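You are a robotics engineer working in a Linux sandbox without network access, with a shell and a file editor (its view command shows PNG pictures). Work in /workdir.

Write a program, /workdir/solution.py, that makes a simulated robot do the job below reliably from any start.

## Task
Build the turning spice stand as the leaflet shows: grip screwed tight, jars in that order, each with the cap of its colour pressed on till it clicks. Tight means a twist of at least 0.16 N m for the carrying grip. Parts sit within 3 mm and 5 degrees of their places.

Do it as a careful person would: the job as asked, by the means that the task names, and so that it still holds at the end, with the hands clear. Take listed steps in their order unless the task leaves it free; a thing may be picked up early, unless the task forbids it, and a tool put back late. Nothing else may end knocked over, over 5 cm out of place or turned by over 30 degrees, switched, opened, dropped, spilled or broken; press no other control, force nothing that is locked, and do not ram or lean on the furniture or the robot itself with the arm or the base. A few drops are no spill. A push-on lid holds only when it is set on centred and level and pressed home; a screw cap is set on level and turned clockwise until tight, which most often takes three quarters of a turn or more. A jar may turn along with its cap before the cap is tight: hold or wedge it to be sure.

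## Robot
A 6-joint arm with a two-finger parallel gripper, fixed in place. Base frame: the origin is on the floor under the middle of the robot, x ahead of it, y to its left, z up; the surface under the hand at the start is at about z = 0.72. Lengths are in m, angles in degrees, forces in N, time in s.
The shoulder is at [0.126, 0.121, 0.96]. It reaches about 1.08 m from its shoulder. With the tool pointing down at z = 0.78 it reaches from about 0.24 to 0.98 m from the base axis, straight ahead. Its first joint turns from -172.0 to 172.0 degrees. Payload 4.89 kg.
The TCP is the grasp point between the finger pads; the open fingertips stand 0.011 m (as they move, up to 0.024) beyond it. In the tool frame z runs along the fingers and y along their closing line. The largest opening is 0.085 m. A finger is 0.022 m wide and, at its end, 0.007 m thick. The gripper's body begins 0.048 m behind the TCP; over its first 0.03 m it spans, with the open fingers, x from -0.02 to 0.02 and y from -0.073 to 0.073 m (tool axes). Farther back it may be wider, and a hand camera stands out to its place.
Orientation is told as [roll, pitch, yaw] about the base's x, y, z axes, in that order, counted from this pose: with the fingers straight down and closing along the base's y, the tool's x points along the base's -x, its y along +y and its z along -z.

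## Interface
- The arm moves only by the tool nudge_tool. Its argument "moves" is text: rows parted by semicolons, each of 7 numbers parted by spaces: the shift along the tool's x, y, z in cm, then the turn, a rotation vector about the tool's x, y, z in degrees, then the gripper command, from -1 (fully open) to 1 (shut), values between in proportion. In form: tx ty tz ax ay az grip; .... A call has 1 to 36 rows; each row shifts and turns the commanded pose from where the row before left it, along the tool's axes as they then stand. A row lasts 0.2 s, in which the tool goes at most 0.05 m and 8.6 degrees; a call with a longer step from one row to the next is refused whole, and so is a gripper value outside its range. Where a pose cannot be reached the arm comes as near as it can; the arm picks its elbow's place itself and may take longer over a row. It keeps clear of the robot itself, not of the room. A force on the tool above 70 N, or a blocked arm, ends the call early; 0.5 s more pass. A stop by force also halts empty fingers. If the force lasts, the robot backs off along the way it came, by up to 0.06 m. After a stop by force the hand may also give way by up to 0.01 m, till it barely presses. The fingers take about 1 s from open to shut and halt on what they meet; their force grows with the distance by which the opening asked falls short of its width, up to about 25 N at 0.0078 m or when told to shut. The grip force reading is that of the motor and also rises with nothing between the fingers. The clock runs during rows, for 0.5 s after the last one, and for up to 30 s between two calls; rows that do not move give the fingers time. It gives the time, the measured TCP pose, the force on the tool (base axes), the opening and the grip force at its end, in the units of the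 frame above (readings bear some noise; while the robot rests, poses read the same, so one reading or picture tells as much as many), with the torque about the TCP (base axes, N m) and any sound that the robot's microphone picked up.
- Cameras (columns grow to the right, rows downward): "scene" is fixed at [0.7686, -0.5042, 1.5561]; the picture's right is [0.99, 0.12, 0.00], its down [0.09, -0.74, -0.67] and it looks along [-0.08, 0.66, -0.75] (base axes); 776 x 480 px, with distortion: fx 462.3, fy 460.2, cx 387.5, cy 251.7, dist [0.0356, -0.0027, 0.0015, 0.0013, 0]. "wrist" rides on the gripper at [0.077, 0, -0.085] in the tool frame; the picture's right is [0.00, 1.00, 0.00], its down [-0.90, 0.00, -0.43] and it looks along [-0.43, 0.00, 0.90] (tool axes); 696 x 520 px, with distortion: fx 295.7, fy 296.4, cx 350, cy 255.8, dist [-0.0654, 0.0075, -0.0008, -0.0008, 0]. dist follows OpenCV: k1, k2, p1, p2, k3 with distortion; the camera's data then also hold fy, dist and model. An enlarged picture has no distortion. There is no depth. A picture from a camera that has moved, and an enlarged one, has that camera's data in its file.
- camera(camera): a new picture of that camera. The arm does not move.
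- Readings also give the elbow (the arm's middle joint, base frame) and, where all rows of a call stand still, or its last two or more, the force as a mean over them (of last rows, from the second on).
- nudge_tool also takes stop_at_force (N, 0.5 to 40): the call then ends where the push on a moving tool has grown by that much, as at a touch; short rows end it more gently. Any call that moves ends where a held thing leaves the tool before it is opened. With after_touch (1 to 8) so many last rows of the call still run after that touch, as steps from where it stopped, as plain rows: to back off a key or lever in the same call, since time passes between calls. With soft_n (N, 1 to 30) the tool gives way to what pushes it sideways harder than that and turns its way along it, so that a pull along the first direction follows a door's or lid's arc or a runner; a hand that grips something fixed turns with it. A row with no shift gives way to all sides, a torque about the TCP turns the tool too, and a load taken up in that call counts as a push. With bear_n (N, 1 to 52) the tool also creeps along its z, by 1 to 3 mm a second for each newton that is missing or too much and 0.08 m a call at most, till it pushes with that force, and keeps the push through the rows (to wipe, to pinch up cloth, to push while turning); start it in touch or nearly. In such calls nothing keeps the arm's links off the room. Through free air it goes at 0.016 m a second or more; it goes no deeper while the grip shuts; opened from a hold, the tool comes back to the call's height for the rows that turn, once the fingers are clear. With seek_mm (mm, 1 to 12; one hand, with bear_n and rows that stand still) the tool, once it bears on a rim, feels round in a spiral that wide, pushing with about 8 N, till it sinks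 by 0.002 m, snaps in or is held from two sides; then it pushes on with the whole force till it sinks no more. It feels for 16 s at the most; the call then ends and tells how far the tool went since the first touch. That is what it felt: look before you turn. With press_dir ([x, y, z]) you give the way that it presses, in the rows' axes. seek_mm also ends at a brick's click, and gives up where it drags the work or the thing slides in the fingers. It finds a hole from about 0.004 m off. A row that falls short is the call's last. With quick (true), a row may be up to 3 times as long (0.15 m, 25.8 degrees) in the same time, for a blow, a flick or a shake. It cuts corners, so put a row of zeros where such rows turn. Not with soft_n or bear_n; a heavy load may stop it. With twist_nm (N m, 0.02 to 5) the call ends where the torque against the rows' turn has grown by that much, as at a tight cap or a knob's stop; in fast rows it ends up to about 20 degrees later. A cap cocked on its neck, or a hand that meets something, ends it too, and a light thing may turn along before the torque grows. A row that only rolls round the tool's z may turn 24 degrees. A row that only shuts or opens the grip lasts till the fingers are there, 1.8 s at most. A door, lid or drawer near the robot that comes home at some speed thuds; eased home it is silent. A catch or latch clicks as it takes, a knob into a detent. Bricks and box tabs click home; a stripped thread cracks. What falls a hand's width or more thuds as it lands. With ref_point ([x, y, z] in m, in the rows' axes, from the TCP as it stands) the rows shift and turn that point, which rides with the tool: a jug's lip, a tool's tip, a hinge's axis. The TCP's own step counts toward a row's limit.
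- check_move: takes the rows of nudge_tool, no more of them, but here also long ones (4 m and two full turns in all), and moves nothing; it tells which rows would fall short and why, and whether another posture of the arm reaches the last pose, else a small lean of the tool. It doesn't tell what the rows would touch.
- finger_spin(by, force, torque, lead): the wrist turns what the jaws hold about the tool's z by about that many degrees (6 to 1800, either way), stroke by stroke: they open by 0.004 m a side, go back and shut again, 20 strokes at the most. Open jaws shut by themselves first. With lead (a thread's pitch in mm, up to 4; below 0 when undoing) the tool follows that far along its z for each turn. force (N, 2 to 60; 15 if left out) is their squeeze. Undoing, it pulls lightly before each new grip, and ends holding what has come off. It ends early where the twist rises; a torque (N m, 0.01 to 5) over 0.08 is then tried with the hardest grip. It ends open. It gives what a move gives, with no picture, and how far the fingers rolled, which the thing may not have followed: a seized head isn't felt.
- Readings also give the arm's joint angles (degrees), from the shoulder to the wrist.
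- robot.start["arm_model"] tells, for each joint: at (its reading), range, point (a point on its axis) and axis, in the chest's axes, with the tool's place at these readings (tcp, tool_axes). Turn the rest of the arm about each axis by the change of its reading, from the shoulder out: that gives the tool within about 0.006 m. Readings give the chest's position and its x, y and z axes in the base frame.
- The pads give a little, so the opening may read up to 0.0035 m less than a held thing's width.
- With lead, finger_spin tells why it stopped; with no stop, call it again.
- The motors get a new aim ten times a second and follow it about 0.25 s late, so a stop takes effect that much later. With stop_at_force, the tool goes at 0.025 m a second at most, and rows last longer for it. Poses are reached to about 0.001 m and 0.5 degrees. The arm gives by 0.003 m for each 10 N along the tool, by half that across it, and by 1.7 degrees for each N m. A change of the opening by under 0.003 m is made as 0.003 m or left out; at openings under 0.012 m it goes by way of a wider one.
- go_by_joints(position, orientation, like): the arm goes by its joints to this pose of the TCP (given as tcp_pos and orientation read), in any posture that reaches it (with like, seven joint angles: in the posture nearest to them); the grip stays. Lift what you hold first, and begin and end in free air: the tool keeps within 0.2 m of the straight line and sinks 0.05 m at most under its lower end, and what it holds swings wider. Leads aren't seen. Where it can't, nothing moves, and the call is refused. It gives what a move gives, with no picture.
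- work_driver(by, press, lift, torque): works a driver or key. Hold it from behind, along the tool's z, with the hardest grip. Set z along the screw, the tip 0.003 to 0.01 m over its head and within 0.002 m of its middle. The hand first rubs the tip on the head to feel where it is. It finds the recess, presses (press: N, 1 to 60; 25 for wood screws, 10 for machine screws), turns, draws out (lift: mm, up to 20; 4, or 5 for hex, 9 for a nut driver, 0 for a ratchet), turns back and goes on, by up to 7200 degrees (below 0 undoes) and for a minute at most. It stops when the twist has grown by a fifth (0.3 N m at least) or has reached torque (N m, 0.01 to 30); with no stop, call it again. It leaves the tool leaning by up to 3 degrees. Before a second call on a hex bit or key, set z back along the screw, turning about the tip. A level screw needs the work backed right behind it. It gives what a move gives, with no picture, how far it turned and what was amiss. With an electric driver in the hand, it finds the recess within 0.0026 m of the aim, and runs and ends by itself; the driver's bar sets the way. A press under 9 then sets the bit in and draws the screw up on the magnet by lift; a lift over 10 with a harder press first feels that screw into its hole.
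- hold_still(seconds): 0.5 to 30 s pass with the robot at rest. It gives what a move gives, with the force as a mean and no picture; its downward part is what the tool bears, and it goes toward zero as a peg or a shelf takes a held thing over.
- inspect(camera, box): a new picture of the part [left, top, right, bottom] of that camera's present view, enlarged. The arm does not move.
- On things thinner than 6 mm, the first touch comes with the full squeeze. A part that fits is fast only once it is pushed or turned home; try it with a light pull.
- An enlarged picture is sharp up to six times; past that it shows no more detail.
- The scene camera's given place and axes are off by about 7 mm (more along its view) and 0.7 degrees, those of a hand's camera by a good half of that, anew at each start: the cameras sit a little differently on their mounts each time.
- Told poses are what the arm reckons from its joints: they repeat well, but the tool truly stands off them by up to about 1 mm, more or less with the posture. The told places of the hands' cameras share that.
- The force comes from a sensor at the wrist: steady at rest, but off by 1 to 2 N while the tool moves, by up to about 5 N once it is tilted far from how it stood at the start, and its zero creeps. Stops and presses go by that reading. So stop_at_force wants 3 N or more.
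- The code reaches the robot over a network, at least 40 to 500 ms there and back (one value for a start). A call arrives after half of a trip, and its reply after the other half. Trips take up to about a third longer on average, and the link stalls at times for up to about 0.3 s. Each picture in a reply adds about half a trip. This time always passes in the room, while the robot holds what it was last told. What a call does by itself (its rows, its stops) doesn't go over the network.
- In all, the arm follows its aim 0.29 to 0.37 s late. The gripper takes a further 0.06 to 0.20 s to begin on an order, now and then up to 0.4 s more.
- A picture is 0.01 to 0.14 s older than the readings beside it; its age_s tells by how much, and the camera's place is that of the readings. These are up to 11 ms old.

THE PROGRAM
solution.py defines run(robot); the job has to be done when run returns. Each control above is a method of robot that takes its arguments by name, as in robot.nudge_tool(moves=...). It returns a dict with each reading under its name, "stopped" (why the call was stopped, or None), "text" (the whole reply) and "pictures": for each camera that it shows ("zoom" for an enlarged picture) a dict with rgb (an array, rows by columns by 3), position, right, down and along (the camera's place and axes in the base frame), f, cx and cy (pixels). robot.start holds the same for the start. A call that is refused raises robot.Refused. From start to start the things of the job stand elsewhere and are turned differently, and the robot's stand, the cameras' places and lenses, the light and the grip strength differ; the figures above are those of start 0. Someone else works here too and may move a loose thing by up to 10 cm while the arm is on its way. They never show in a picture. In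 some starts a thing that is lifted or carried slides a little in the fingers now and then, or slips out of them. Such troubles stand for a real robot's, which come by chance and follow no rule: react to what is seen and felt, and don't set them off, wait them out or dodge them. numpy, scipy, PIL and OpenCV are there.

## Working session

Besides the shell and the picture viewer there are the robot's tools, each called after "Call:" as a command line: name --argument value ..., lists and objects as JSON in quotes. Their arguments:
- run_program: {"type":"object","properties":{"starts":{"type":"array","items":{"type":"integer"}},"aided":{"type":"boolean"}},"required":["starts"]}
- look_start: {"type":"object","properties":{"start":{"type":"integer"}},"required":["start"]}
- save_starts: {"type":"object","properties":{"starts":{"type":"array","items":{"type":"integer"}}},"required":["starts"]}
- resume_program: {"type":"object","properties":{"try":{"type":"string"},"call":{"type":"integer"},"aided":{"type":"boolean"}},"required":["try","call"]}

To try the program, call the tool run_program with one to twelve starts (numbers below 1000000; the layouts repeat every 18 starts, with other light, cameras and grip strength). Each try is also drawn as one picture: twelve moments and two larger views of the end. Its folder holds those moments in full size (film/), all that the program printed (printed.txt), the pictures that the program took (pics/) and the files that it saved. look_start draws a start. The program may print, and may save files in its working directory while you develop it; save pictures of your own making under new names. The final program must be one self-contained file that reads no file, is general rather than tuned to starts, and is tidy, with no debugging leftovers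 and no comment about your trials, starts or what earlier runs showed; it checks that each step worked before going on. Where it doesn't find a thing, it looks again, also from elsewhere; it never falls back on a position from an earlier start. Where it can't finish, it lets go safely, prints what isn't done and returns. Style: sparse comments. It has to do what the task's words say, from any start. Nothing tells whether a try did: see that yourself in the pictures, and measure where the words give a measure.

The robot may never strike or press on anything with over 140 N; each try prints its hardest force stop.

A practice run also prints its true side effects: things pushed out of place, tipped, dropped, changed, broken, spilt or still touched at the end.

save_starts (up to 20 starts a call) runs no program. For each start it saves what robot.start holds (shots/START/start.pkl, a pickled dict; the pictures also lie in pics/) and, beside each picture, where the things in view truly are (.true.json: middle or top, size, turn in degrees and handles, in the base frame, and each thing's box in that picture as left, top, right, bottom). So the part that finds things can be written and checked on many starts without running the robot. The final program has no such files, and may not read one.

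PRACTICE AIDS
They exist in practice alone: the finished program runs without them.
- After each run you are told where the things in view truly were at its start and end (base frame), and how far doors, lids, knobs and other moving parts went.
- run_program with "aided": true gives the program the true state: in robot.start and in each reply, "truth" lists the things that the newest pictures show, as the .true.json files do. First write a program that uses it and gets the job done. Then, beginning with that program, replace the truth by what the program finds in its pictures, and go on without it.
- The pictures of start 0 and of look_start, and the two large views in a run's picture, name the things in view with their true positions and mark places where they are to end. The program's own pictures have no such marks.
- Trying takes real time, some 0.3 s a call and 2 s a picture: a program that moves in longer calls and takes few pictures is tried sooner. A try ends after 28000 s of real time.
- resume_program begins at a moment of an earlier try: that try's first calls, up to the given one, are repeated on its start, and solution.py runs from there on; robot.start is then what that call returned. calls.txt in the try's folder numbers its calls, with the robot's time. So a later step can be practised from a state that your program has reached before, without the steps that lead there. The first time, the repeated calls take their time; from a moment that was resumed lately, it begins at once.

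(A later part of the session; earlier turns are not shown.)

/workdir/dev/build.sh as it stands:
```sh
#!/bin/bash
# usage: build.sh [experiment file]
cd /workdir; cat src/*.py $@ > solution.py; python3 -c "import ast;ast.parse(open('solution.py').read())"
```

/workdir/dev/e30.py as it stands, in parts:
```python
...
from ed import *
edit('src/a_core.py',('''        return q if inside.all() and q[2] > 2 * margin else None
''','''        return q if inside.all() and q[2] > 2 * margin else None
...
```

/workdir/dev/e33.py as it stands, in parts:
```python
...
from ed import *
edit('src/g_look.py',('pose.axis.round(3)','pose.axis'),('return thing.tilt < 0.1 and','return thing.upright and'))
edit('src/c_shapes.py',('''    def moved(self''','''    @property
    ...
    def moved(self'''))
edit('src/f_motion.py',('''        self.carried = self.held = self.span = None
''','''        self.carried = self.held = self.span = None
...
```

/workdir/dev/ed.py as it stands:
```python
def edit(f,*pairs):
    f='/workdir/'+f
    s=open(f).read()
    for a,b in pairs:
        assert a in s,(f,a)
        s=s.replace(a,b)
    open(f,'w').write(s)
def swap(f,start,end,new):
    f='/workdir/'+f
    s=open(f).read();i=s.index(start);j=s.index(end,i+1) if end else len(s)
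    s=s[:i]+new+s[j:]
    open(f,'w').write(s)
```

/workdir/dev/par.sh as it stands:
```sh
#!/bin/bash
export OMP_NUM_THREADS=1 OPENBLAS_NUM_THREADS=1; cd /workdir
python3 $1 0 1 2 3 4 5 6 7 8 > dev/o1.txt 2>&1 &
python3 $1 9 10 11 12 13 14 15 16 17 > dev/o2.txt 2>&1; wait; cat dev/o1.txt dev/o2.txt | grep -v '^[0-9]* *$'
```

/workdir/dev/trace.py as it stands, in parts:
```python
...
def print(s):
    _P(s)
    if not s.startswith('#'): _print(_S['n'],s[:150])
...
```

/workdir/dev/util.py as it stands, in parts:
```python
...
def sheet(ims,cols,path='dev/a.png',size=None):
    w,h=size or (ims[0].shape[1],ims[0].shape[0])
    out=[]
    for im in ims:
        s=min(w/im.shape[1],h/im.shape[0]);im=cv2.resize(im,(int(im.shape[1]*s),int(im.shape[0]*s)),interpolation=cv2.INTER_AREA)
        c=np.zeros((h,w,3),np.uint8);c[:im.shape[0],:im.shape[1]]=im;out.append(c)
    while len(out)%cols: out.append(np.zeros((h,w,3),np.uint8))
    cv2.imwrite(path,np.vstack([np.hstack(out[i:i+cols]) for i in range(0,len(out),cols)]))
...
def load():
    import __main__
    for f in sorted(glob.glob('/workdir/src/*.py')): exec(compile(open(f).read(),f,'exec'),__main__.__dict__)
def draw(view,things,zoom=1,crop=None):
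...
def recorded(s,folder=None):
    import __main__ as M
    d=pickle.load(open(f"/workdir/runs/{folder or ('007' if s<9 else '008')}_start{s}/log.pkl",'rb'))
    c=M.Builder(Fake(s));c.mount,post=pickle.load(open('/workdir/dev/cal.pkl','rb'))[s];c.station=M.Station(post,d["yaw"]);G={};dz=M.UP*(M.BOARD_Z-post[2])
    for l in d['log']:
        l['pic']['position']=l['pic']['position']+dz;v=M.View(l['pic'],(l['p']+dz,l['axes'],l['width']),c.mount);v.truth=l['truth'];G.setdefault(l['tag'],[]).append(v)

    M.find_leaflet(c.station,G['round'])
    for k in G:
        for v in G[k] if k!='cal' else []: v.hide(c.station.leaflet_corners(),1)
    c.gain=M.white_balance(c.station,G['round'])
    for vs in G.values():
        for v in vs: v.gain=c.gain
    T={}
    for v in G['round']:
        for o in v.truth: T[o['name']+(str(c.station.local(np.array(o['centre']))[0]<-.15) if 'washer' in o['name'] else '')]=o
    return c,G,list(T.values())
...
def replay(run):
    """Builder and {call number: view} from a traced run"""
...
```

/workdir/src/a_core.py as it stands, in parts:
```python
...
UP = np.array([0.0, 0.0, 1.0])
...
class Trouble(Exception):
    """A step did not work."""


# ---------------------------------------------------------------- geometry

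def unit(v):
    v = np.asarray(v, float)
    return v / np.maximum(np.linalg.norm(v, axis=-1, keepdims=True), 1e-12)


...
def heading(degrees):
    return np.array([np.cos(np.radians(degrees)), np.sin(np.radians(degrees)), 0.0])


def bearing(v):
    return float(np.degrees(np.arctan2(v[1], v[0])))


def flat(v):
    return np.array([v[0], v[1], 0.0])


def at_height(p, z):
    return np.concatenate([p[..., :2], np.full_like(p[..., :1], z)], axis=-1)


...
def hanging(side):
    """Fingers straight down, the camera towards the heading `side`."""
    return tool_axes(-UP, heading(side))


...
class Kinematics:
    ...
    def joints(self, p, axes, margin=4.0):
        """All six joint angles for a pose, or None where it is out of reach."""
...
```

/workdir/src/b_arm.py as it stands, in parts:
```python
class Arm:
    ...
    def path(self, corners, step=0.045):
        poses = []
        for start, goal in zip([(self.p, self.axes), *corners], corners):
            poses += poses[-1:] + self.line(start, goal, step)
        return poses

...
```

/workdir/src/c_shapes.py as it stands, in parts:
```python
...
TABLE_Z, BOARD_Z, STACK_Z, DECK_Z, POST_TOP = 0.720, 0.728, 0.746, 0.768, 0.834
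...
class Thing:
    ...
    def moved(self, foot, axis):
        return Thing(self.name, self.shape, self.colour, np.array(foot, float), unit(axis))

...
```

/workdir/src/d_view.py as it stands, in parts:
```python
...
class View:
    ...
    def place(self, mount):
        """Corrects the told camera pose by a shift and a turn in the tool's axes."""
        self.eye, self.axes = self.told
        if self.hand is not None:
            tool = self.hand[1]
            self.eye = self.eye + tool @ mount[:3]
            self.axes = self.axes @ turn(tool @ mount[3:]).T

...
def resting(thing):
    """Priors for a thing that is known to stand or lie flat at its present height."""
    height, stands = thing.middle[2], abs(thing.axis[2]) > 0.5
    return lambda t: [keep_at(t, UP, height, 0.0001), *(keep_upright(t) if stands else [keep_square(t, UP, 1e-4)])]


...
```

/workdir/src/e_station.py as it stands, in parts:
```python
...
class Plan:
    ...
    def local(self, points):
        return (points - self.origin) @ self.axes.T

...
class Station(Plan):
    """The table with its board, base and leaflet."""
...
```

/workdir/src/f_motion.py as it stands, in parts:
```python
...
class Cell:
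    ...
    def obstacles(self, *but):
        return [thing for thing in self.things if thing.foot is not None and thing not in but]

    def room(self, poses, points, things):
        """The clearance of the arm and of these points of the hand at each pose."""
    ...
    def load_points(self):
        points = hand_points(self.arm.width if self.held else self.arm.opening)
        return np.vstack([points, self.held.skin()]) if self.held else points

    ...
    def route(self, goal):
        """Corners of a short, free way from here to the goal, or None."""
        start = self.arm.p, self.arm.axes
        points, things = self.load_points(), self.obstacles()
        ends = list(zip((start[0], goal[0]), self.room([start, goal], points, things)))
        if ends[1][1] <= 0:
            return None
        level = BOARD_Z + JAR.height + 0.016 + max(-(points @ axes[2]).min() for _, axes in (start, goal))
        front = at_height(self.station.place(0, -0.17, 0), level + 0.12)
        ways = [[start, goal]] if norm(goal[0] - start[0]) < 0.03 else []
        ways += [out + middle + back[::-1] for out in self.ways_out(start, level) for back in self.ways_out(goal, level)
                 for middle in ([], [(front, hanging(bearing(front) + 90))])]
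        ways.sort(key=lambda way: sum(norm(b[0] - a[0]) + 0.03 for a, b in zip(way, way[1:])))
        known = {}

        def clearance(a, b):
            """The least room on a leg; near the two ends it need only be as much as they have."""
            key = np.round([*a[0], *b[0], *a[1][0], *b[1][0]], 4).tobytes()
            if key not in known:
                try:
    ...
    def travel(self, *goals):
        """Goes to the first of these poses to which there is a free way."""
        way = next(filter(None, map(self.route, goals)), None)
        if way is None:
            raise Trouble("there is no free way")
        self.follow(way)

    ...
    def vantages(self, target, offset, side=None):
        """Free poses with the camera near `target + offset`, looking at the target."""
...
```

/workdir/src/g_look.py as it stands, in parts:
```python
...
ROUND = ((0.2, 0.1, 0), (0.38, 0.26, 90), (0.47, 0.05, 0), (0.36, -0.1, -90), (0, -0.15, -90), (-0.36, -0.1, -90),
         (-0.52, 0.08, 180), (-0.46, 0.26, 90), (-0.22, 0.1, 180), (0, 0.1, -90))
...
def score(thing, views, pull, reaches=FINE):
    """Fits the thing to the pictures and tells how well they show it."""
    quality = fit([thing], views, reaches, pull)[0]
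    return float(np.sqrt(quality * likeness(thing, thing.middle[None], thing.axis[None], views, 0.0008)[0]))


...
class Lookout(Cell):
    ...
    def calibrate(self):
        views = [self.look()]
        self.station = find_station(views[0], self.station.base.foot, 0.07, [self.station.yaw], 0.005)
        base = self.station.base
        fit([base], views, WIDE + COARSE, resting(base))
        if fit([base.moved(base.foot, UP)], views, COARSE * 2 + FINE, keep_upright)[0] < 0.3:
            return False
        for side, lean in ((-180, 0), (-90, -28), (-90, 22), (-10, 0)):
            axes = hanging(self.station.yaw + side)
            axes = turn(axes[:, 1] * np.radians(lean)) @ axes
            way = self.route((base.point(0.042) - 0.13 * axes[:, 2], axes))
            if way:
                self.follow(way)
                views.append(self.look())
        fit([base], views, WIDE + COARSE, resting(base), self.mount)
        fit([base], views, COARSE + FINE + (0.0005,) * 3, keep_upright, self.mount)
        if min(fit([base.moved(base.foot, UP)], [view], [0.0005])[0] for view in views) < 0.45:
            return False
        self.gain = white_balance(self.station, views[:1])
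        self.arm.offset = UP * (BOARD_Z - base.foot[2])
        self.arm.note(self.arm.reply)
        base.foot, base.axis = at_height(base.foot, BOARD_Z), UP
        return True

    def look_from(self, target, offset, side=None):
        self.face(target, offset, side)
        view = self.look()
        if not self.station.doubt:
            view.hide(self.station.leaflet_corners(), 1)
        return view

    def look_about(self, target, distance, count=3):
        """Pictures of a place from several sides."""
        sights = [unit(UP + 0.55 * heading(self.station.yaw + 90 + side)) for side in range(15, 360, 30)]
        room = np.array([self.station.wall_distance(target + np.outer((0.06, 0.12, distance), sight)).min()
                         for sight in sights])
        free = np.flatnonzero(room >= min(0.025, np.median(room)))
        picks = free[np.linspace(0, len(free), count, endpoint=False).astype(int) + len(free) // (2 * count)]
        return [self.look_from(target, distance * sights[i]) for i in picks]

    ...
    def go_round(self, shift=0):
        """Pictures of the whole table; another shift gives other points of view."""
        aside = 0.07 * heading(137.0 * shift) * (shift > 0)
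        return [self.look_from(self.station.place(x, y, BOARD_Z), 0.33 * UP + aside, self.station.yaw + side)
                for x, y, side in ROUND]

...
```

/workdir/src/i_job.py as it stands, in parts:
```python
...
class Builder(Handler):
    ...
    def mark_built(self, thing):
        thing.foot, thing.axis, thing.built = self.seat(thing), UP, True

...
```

```bash
cd /workdir; grep -n -A9 "^\[489 " runs/016_start48/trace.txt | cut -c1-420; sed -n 486,545p runs/016_start48/calls.txt | tr '\n' ';' | sed 's/ s / /g' | cut -c1-1200; echo; echo; grep -B4 -A22 "fingers missed" runs/016_start53/trace.txt | cut -c1-200;  grep -A5 "brass collar cost" runs/016_start53/trace.txt | cut -c1-200; grep "seen_on_post" runs/016_start53/trace.txt
```

```text
124:[489 1146]     nudge_tool {} [1.2, 0.1, -0.3] z 0.8629 stopped in row 5: the held thing left the tool; the commanded pose is now the measured one
125:[489 1146] Trying again: the arm did not get through (stopped in row 5: the held thing left the tool; the commanded pose is now the measured one).
126-[493 1152] shown_in_place ('chilli jar', False, 'score [0.0, 0.0]', [-0.3, -0.2, 52.0], np.float64(-235.2))
127-[496 1159] shown_in_place ('chilli jar', False, 'score [0.0, 0.0]', [0.2, 0.0, 52.0], np.float64(-235.2))
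128-[499 1163] shown_in_place ('toothpick jar', True, 'score [0.7, 0.32]', [0.7, -0.5, 52.0], np.float64(-235.5))
129-[499 1163] shown_in_place ('ginger jar', True, 'score [0.71, 0.35]', [0.2, 0.0, 52.0], np.float64(-235.5))
130-[499 1163] shown_in_place ('thyme jar', True, 'score [0.74, 0.33]', [0.6, 0.4, 52.0], np.float64(-235.5))
131-[499 1163] shown_in_place ('curry jar', True, 'score [0.63, 0.29]', [0.4, 0.1, 52.0], np.float64(-235.5))
132-[515 1201] Trying again: there is no free way.
133-[518 1205] shown_in_place ('chilli jar', False, 'score [0.0, 0.0]', [-0.0, 0.5, 52.0], np.float64(-235.5))
134-[521 1209] shown_in_place ('chilli jar', False, 'score [0.0, 0.0]', [0.1, -0.0, 52.0], np.float64(-235.5))
486 1141.4 nudge_tool;487 1143.8 nudge_tool;488 1144.5 check_move;489 1146.5 nudge_tool;490 1148.6 nudge_tool;491 1149.1 check_move;492 1151.8 nudge_tool;493 1152.2 camera;494 1153.2 check_move;495 1159.4 nudge_tool;496 1159.8 camera;497 1160.7 check_move;498 1162.8 nudge_tool;499 1163.1 camera;500 1164.1 check_move;501 1171.2 nudge_tool;502 1171.6 camera;503 1172.3 check_move;504 1180.6 nudge_tool;505 1182.0 nudge_tool;506 1182.3 camera;507 1183.1 check_move;508 1191.4 nudge_tool;509 1191.8 camera;510 1192.5 check_move;511 1196.2 nudge_tool;512 1196.7 camera;513 1197.6 check_move;514 1200.6 nudge_tool;515 1201.0 camera;516 1203.1 check_move;517 1205.3 nudge_tool;518 1205.8 camera;519 1206.7 check_move;520 1208.8 nudge_tool;521 1209.3 camera;522 1210.2 check_move;523 1212.3 nudge_tool;524 1212.6 camera;525 1213.6 check_move;526 1217.3 nudge_tool;527 1217.7 camera;528 1218.4 check_move;529 1226.7 nudge_tool;530 1228.0 nudge_tool;531 1228.4 camera;532 1229.2 check_move;533 1237.5 nudge_tool;534 1237.9 camera;535 1238.6 check_move;536 1242.3 nudge_tool;537 1242.9 camera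;538 1243.8 check_move;539 1246.9 nudge_tool;540 1247.2 camera;541 1249.2 check_move;542 1251.5 nudge_tool;543 1251.9


[96 203] lower (768.2, [0.0, 0.8, -65.8])
[102 210] seen_on_post ('upper washer', -0.3, 'score [0.67]', '')
[102 210] fit DONE upper washer
[102 210] plan_grasp turntable cost 0 rest 0 tool 0 span 0.03 open 0.046
[109 223] Trying again: the fingers missed the turntable.
[113 229] seen_on_post ('turntable', None, 'score [0.04]', '')
[144 279] survey (np.float64(-44.8), [-24.8, 3.1], ['turntable [-362.6, 5.8] t0', 'brass collar [-308.5, 297.6] t0', 'carrying grip [-463.1, 154.6] t90', 'toothpick jar [471.9, 26.0] t90', 'ginger jar
[144 279] plan_grasp turntable cost 0 rest 0 tool 0 span 0.03 open 0.046
[150 319] pick ('turntable', True, 'score [0.74]', '', 0.0288)
[153 323] measure_held ('score [0.67, 0.69]', [0.1, 0.0, 38.1], [0.002, -0.0, -1.0], '')
[156 331]     nudge_tool {'stop_at_force': 6} [0.5, 0.8, -2.9] z 0.823 stopped in row 21: the force on the tool changed by as much 
[156 331] lower (784.7, [-0.1, 0.5, -49.3])
[157 338]     nudge_tool {'bear_n': 8, 'seek_mm': 4} [1.0, -0.3, -2.2] z 0.798 stopped in row 3: it sank and bears again, or is held from two sides; the commanded pose is now the measured one
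[157 338] feel_in 759.7
[163 345] seen_on_post ('turntable', -0.9, 'score [0.64]', '')
[163 345] fit DONE turntable
[163 345] plan_grasp brass collar cost 28 rest 0 tool 0 span 0.026 open 0.042
[169 358] pick ('brass collar', True, 'score [0.81]', '', 0.0259)
[172 363] measure_held ('score [0.84, 0.84]', [-1.4, 0.0, 30.4], [0.009, -0.0, -1.0], '')
[175 369]     nudge_tool {'stop_at_force': 6} [0.1, 0.6, -0.5] z 0.8447 stopped in row 11: the force on the tool changed by as much 
[175 369] lower (814.1, [-0.4, 0.4, -19.9])
[176 376]     nudge_tool {'bear_n': 8, 'seek_mm': 4} [0.4, -0.4, 0.6] z 0.8306 stopped in row 3: it sank and bears again, or is held from two sides; the commanded pose is now the measured one
[176 376] feel_in 800.0
[182 382] seen_on_post ('brass collar', 0.2, 'score [0.68]', '')
[182 382] fit DONE brass collar
[191 395] look_for ('carrying grip', 0.03, True, [-462.4, 154.5], 88, '')
[191 395] plan_grasp carrying grip cost 49 rest 25 tool 26 span 0.0295 open 0.045
[163 345] plan_grasp brass collar cost 28 rest 0 tool 0 span 0.026 open 0.042
[169 358] pick ('brass collar', True, 'score [0.81]', '', 0.0259)
[172 363] measure_held ('score [0.84, 0.84]', [-1.4, 0.0, 30.4], [0.009, -0.0, -1.0], '')
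[175 369]     nudge_tool {'stop_at_force': 6} [0.1, 0.6, -0.5] z 0.8447 stopped in row 11: the force on the tool changed by as much 
[175 369] lower (814.1, [-0.4, 0.4, -19.9])
[176 376]     nudge_tool {'bear_n': 8, 'seek_mm': 4} [0.4, -0.4, 0.6] z 0.8306 stopped in row 3: it sank and bears again, or is held from two sides; the commanded pose is now the measured one
[66 145] seen_on_post ('lower washer', -0.2, 'score [0.71]', '')
[84 177] seen_on_post ('ball ring', 0.3, 'score [0.69]', '')
[102 210] seen_on_post ('upper washer', -0.3, 'score [0.67]', '')
[113 229] seen_on_post ('turntable', None, 'score [0.04]', '')
[163 345] seen_on_post ('turntable', -0.9, 'score [0.64]', '')
[182 382] seen_on_post ('brass collar', 0.2, 'score [0.68]', '')
[223 552] seen_on_post ('carrying grip', 1.2, 'score [0.54]', '')
```

```bash
cd /workdir && grep -m1 survey runs/016_start53/trace.txt | cut -c1-250; sed -n 103,111p runs/016_start53/calls.txt | tr '\n' ';'; grep survey runs/016_start48/trace.txt | tail -1 | cut -c1-700; grep -c survey runs/016_start48/trace.txt; cat > dev/t36.py <<'EOF'
import sys,re,time;sys.path.insert(0,'dev')
from util import *
load()
c,V=replay('016_start48')
l=[l for l in V.log if l['n']==515][0];c.arm.p,c.arm.axes=l['p'],l['axes'];c.turned=-235.5
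for t in c.things[:10]: c.mark_built(t)
print(c.arm.p,c.arm.model.joints(c.arm.p,c.arm.axes,-1),c.room([(c.arm.p,c.arm.axes)],c.load_points(),c.obstacles()))
shift=4;aside = 0.07 * heading(137.0 * shift)
x,y,side=ROUND[5]
for i,g in enumerate(itertools.islice(c.vantages(c.station.place(x, y, BOARD_Z), 0.33 * UP + aside, c.station.yaw + side),14)):
    t=time.time();r=c.route(g)
    print(i,g[0].round(3),c.arm.model.joints(*g).round(),c.room([g],c.load_points(),c.obstacles()).round(3),r and len(r),round(time.time()-t,1))
EOF
python3 dev/t36.py
```

```text
[48 83] survey (np.float64(-44.8), [-24.8, 3.1], ['lower washer [-262.3, 173.3] t0', 'ball ring [38.1, 159.4] t0', 'upper washer [-47.4, 159.8] t0', 'turntable [-407.0, -21.2] t0', 'brass collar [-308.2, 297.1] t6', 'carrying grip [-463.1, 154.6] t90
103 211.1 s check_move;104 214.4 s nudge_tool;105 214.6 s inspect;106 215.9 s nudge_tool;107 218.7 s nudge_tool;108 220.6 s nudge_tool;109 222.9 s nudge_tool;110 224.8 s nudge_tool;111 225.7 s check_move;[409 980] survey (np.float64(-44.9), [12.2, 11.8], ['ginger jar [263.6, 171.9] t0', 'thyme jar [141.5, 90.4] t2', 'curry jar [159.0, 191.3] t2', 'chilli jar [253.8, 57.9] t0', 'pepper jar [411.0, 216.8] t0', 'salt jar [323.9, 90.1] t2', 'blue cap [399.6, -78.8] t0', 'orange cap [217.3, -60.1] t0', 'green cap [331.4, 8.0] t0', 'yellow cap [-159.1, -22.3] t0', 'red cap [293.2, -60.2] t0', 'black cap [61.1, -178.9] t0', 'white cap [291.6, -162.2] t1'])
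4
[0.3498     0.2        0.97695931] [ 16.347737   -20.21037191 132.66184675 117.02521413  95.58915681
 -28.99498707] [0.03343791]
0 [0.134 0.492 0.976] [ 69.   5. 110. 113.  97.  24.] [0.08] None 0.4
1 [0.106 0.508 0.97 ] [ 75.   8. 107. 112. 101.   1.] [0.082] None 0.4
2 [0.151 0.463 0.978] [ 64.  -0. 116. 117.  94.  49.] [0.059] None 0.3
3 [0.074 0.508 0.964] [ 80.   9. 107. 113. 105. -23.] [0.062] None 0.4
4 [0.151 0.429 0.977] [ 61.  -7. 123. 121.  92.  76.] [0.023] None 0.3
5 [0.046 0.492 0.957] [ 85.   8. 111. 116. 108. -49.] [0.04] None 0.5
6 [0.133 0.455 0.979] [ 66.  -4. 121. 124.  94.  21.] [0.026] None 0.3
7 [0.103 0.472 0.975] [ 73.  -1. 118. 123.  99.  -3.] [0.025] None 0.3
```

```bash
cd /workdir && cat > dev/e.py <<'EOF'
import sys;sys.path.insert(0,'/workdir/dev')
from ed import *
edit('src/a_core.py',('''    """A step did not work."""
''','''    """A step did not work."""


class NoWay(Trouble):
    """The arm cannot get to a place; it has not moved."""
'''))
edit('src/f_motion.py',
('''        front = at_height(self.station.place(0, -0.17, 0), level + 0.12)
''','''        halfway = at_height((start[0] + goal[0]) / 2, level + 0.12)
        detours = [self.station.place(0, -0.17, level + 0.12), halfway + 0.15 * unit(flat(halfway))]
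'''),
('''for middle in ([], [(front, hanging(bearing(front) + 90))])]''','''for middle in ([], *([(p, hanging(bearing(p) + 90))] for p in detours))]'''),
('raise Trouble("there is no free way")','raise NoWay("there is no free way")'))
edit('src/g_look.py',
('''    def look_about(''','''    def look_from_all(self, stops):
        """Pictures from those of these points of view that the arm can get to."""
        views = []
        for stop in stops:
            with contextlib.suppress(NoWay):
                views.append(self.look_from(*stop))
        if not views:
            raise NoWay("there is no free point of view")
        return views

    def look_about('''),
('return [self.look_from(target, distance * sights[i]) for i in picks]','return self.look_from_all((target, distance * sights[i]) for i in picks)'),
('''        return [self.look_from(self.station.place(x, y, BOARD_Z), 0.33 * UP + aside, self.station.yaw + side)
                for x, y, side in ROUND]''','''        return self.look_from_all((self.station.place(x, y, BOARD_Z), 0.33 * UP + aside, self.station.yaw + side)
                                  for x, y, side in ROUND)'''))
EOF
python3 dev/e.py; python3 dev/t36.py; cat > dev/t37.py <<'EOF'
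import sys,re,time;sys.path.insert(0,'dev')
from util import *
load()
c,V=replay('016_start53')
t=c.stack[3].moved(c.station.place(-.407,-.0212,BOARD_Z),UP);v=V[105]
print(score(t,[v],resting(t)),c.station.local(t.foot))
sheet([draw(v,[t])],1)
EOF
python3 dev/t37.py
```

```text
[0.3498     0.2        0.97695931] [ 16.347737   -20.21037191 132.66184675 117.02521413  95.58915681
 -28.99498707] [0.03343791]
0 [0.134 0.492 0.976] [ 69.   5. 110. 113.  97.  24.] [0.08] 2 0.2
1 [0.106 0.508 0.97 ] [ 75.   8. 107. 112. 101.   1.] [0.082] 2 0.2
2 [0.151 0.463 0.978] [ 64.  -0. 116. 117.  94.  49.] [0.059] 2 0.2
3 [0.074 0.508 0.964] [ 80.   9. 107. 113. 105. -23.] [0.062] 2 0.2
4 [0.151 0.429 0.977] [ 61.  -7. 123. 121.  92.  76.] [0.023] 2 0.1
5 [0.046 0.492 0.957] [ 85.   8. 111. 116. 108. -49.] [0.04] 2 0.2
6 [0.133 0.455 0.979] [ 66.  -4. 121. 124.  94.  21.] [0.026] 2 0.1
7 [0.103 0.472 0.975] [ 73.  -1. 118. 123.  99.  -3.] [0.025] 2 0.2
0.18319171737464568 [-0.4073514  -0.02123259]
```

View /workdir/dev/a.png

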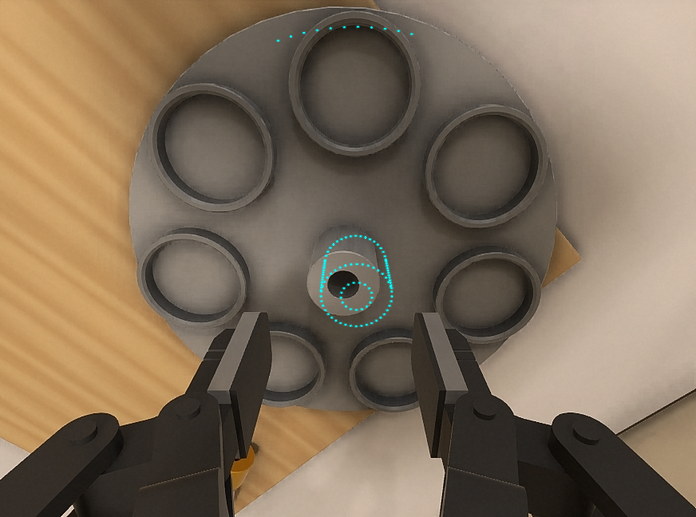

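```bash
cd /workdir && cat > dev/e.py <<'EOF'
import sys;sys.path.insert(0,'/workdir/dev')
from ed import *
edit('src/g_look.py',
('''        base.foot, base.axis = at_height(base.foot, BOARD_Z), UP
''','''        self.station = Station(base.foot, self.station.yaw)
'''))
EOF
python3 dev/e.py; cat dev/t14.py; time bash dev/par.sh dev/t14.py | cut -c1-260
```

```text
from util import *;load()
import sys,time
def put(c,p,axes): c.arm.p,c.arm.axes=p,axes
def goto(c,p,axes,what):
    w=c.route((p,axes))
    if w is None: raise Trouble('no route '+what)
    put(c,p,axes)
for s in map(int,sys.argv[1:]):
    c=planned(s)
    put(c,c.station.place(0,0,1.0),hanging(-135));line=[];t0=time.time();c.turned=s*17.
    for t in c.things:
        try:
            if t.shape is WASHER: c.prefer_nearer_washer(t)
            if t.shape is TURNTABLE:
                line+=['NEAR '+o.name for o in c.obstacles() if not o.built and o.shape is not TURNTABLE and np.linalg.norm(c.station.local(o.skin()),axis=1).min()<.112]
            for k in range(4):
                if not c.stands_plainly(t):
                    def lf(target,offset,side=None): goto(c,*next(c.vantages(target,offset,side)),'look')
                    c.look_from=lf;c.look_about(t.middle,.2+.5*t.shape.radius)
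                g=c.plan_grasp(t);c.arm.opening=g.opening;goto(c,g.p-g.back*g.axes[:,2],g.axes,'pre');put(c,g.p,g.axes)
                room=c.room([(g.p,g.axes)],hand_points(g.opening),c.obstacles(t))[0]
                c.carried,c.span=t,g.span;c.note_held(t);axis=c.held.axis;tilt=t.tilt;t.foot=None;c.arm.width=g.span
                if g.cost>85 or room<.005 or (g.rest==0 and g.cost>15) or k>2 or (k and g.rest and tilt<45): line.append(f'{t.name}[t{tilt:.0f} r{g.rest}{'E'*int(g.span!=t.shape.width)} c{g.cost:.0f} tool{angle(g.axes[:,2],-UP):.0f} sl{angle(axis,-UP):.0f} gap{(g.opening-g.span)*500:.0f} room{room*1000:.0f}]')
                if g.rest==AS_IT_IS: break
                spot,side=c.plan_rest(g.rest);goto(c,*c.resting_pose(spot+.03*UP,side,g.rest),'rest');put(c,*c.resting_pose(spot,side,g.rest))
                h=c.holding();t.foot,t.axis=h.foot,h.axis;c.held=None;c.arm.opening=min(.085,c.span+.016);put(c,c.arm.p-.05*c.arm.axes[:,2],c.arm.axes)
            else: raise Trouble('loop')
            seat=c.seat(t)
            if t.shape in(JAR,CAP): side=c.best_side(seat,bearing(seat-c.station.base.foot),.008);hov=seat+.075*UP;top=seat
            else: top=c.on_post(POST_TOP);side=c.best_side(top,c.station.yaw-90,.012);hov=top+.016*UP
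            goto(c,*c.pose_for(hov,side),'hover');put(c,*c.pose_for(top,side))
            room=c.room([(c.arm.p,c.arm.axes)],hand_points(t.shape.width+.008),c.obstacles())[0]
            if room<.003: line.append(f'{t.name} seat room {room*1000:.0f}')
            put(c,*c.pose_for(hov,side));c.held=None;c.mark_built(t);c.arm.opening=t.shape.width+.008
            if t.shape in(JAR,CAP): goto(c,*next(c.vantages(c.on_post(DECK_Z),.31*UP)),'stand')
            else: goto(c,*next(c.vantages(seat,(0.19+t.shape.radius)*unit(UP+.75*heading(c.station.yaw-90)))),'post')
        except Trouble as e:
            line.append(f'!!{t.name}: {e}');c.held=None;c.mark_built(t);put(c,c.station.place(0,0,1.0),hanging(-135))
    print(s,f'{time.time()-t0:.0f}s',' '.join(line),flush=True)
0 45s 
1 39s 
2 51s NEAR yellow cap brass collar[t0 r0 c18 tool0 sl0 gap8 room11]
3 46s 
4 47s ginger jar[t90 r70 c96 tool18 sl100 gap5 room7]
5 51s carrying grip[t86 r70E c107 tool20 sl90 gap4 room10] toothpick jar[t90 r70E c96 tool10 sl90 gap8 room15]
6 48s 
7 43s 
8 49s 
9 47s pepper jar[t90 r70 c95 tool41 sl130 gap8 room11]
10 51s ginger jar[t90 r70E c121 tool43 sl90 gap12 room11]
11 38s 
12 41s 
13 46s 
14 39s NEAR yellow cap yellow cap[t0 r0 c26 tool0 sl0 gap8 room4]
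15 51s NEAR black cap
16 58s pepper jar[t91 r70E c153 tool16 sl90 gap12 room3]
17 45s brass collar[t0 r0 c30 tool0 sl0 gap8 room3]
real	6m59.043s
user	13m52.851s
sys	0m0.436s
```

```bash
cd /workdir && bash dev/build.sh dev/trace.py; (for i in $(seq 1 120); do free -m | awk '/Mem/{print $3}'; sleep 15; done > dev/mem.txt 2>&1 &) 
```

```text
(no output)
```

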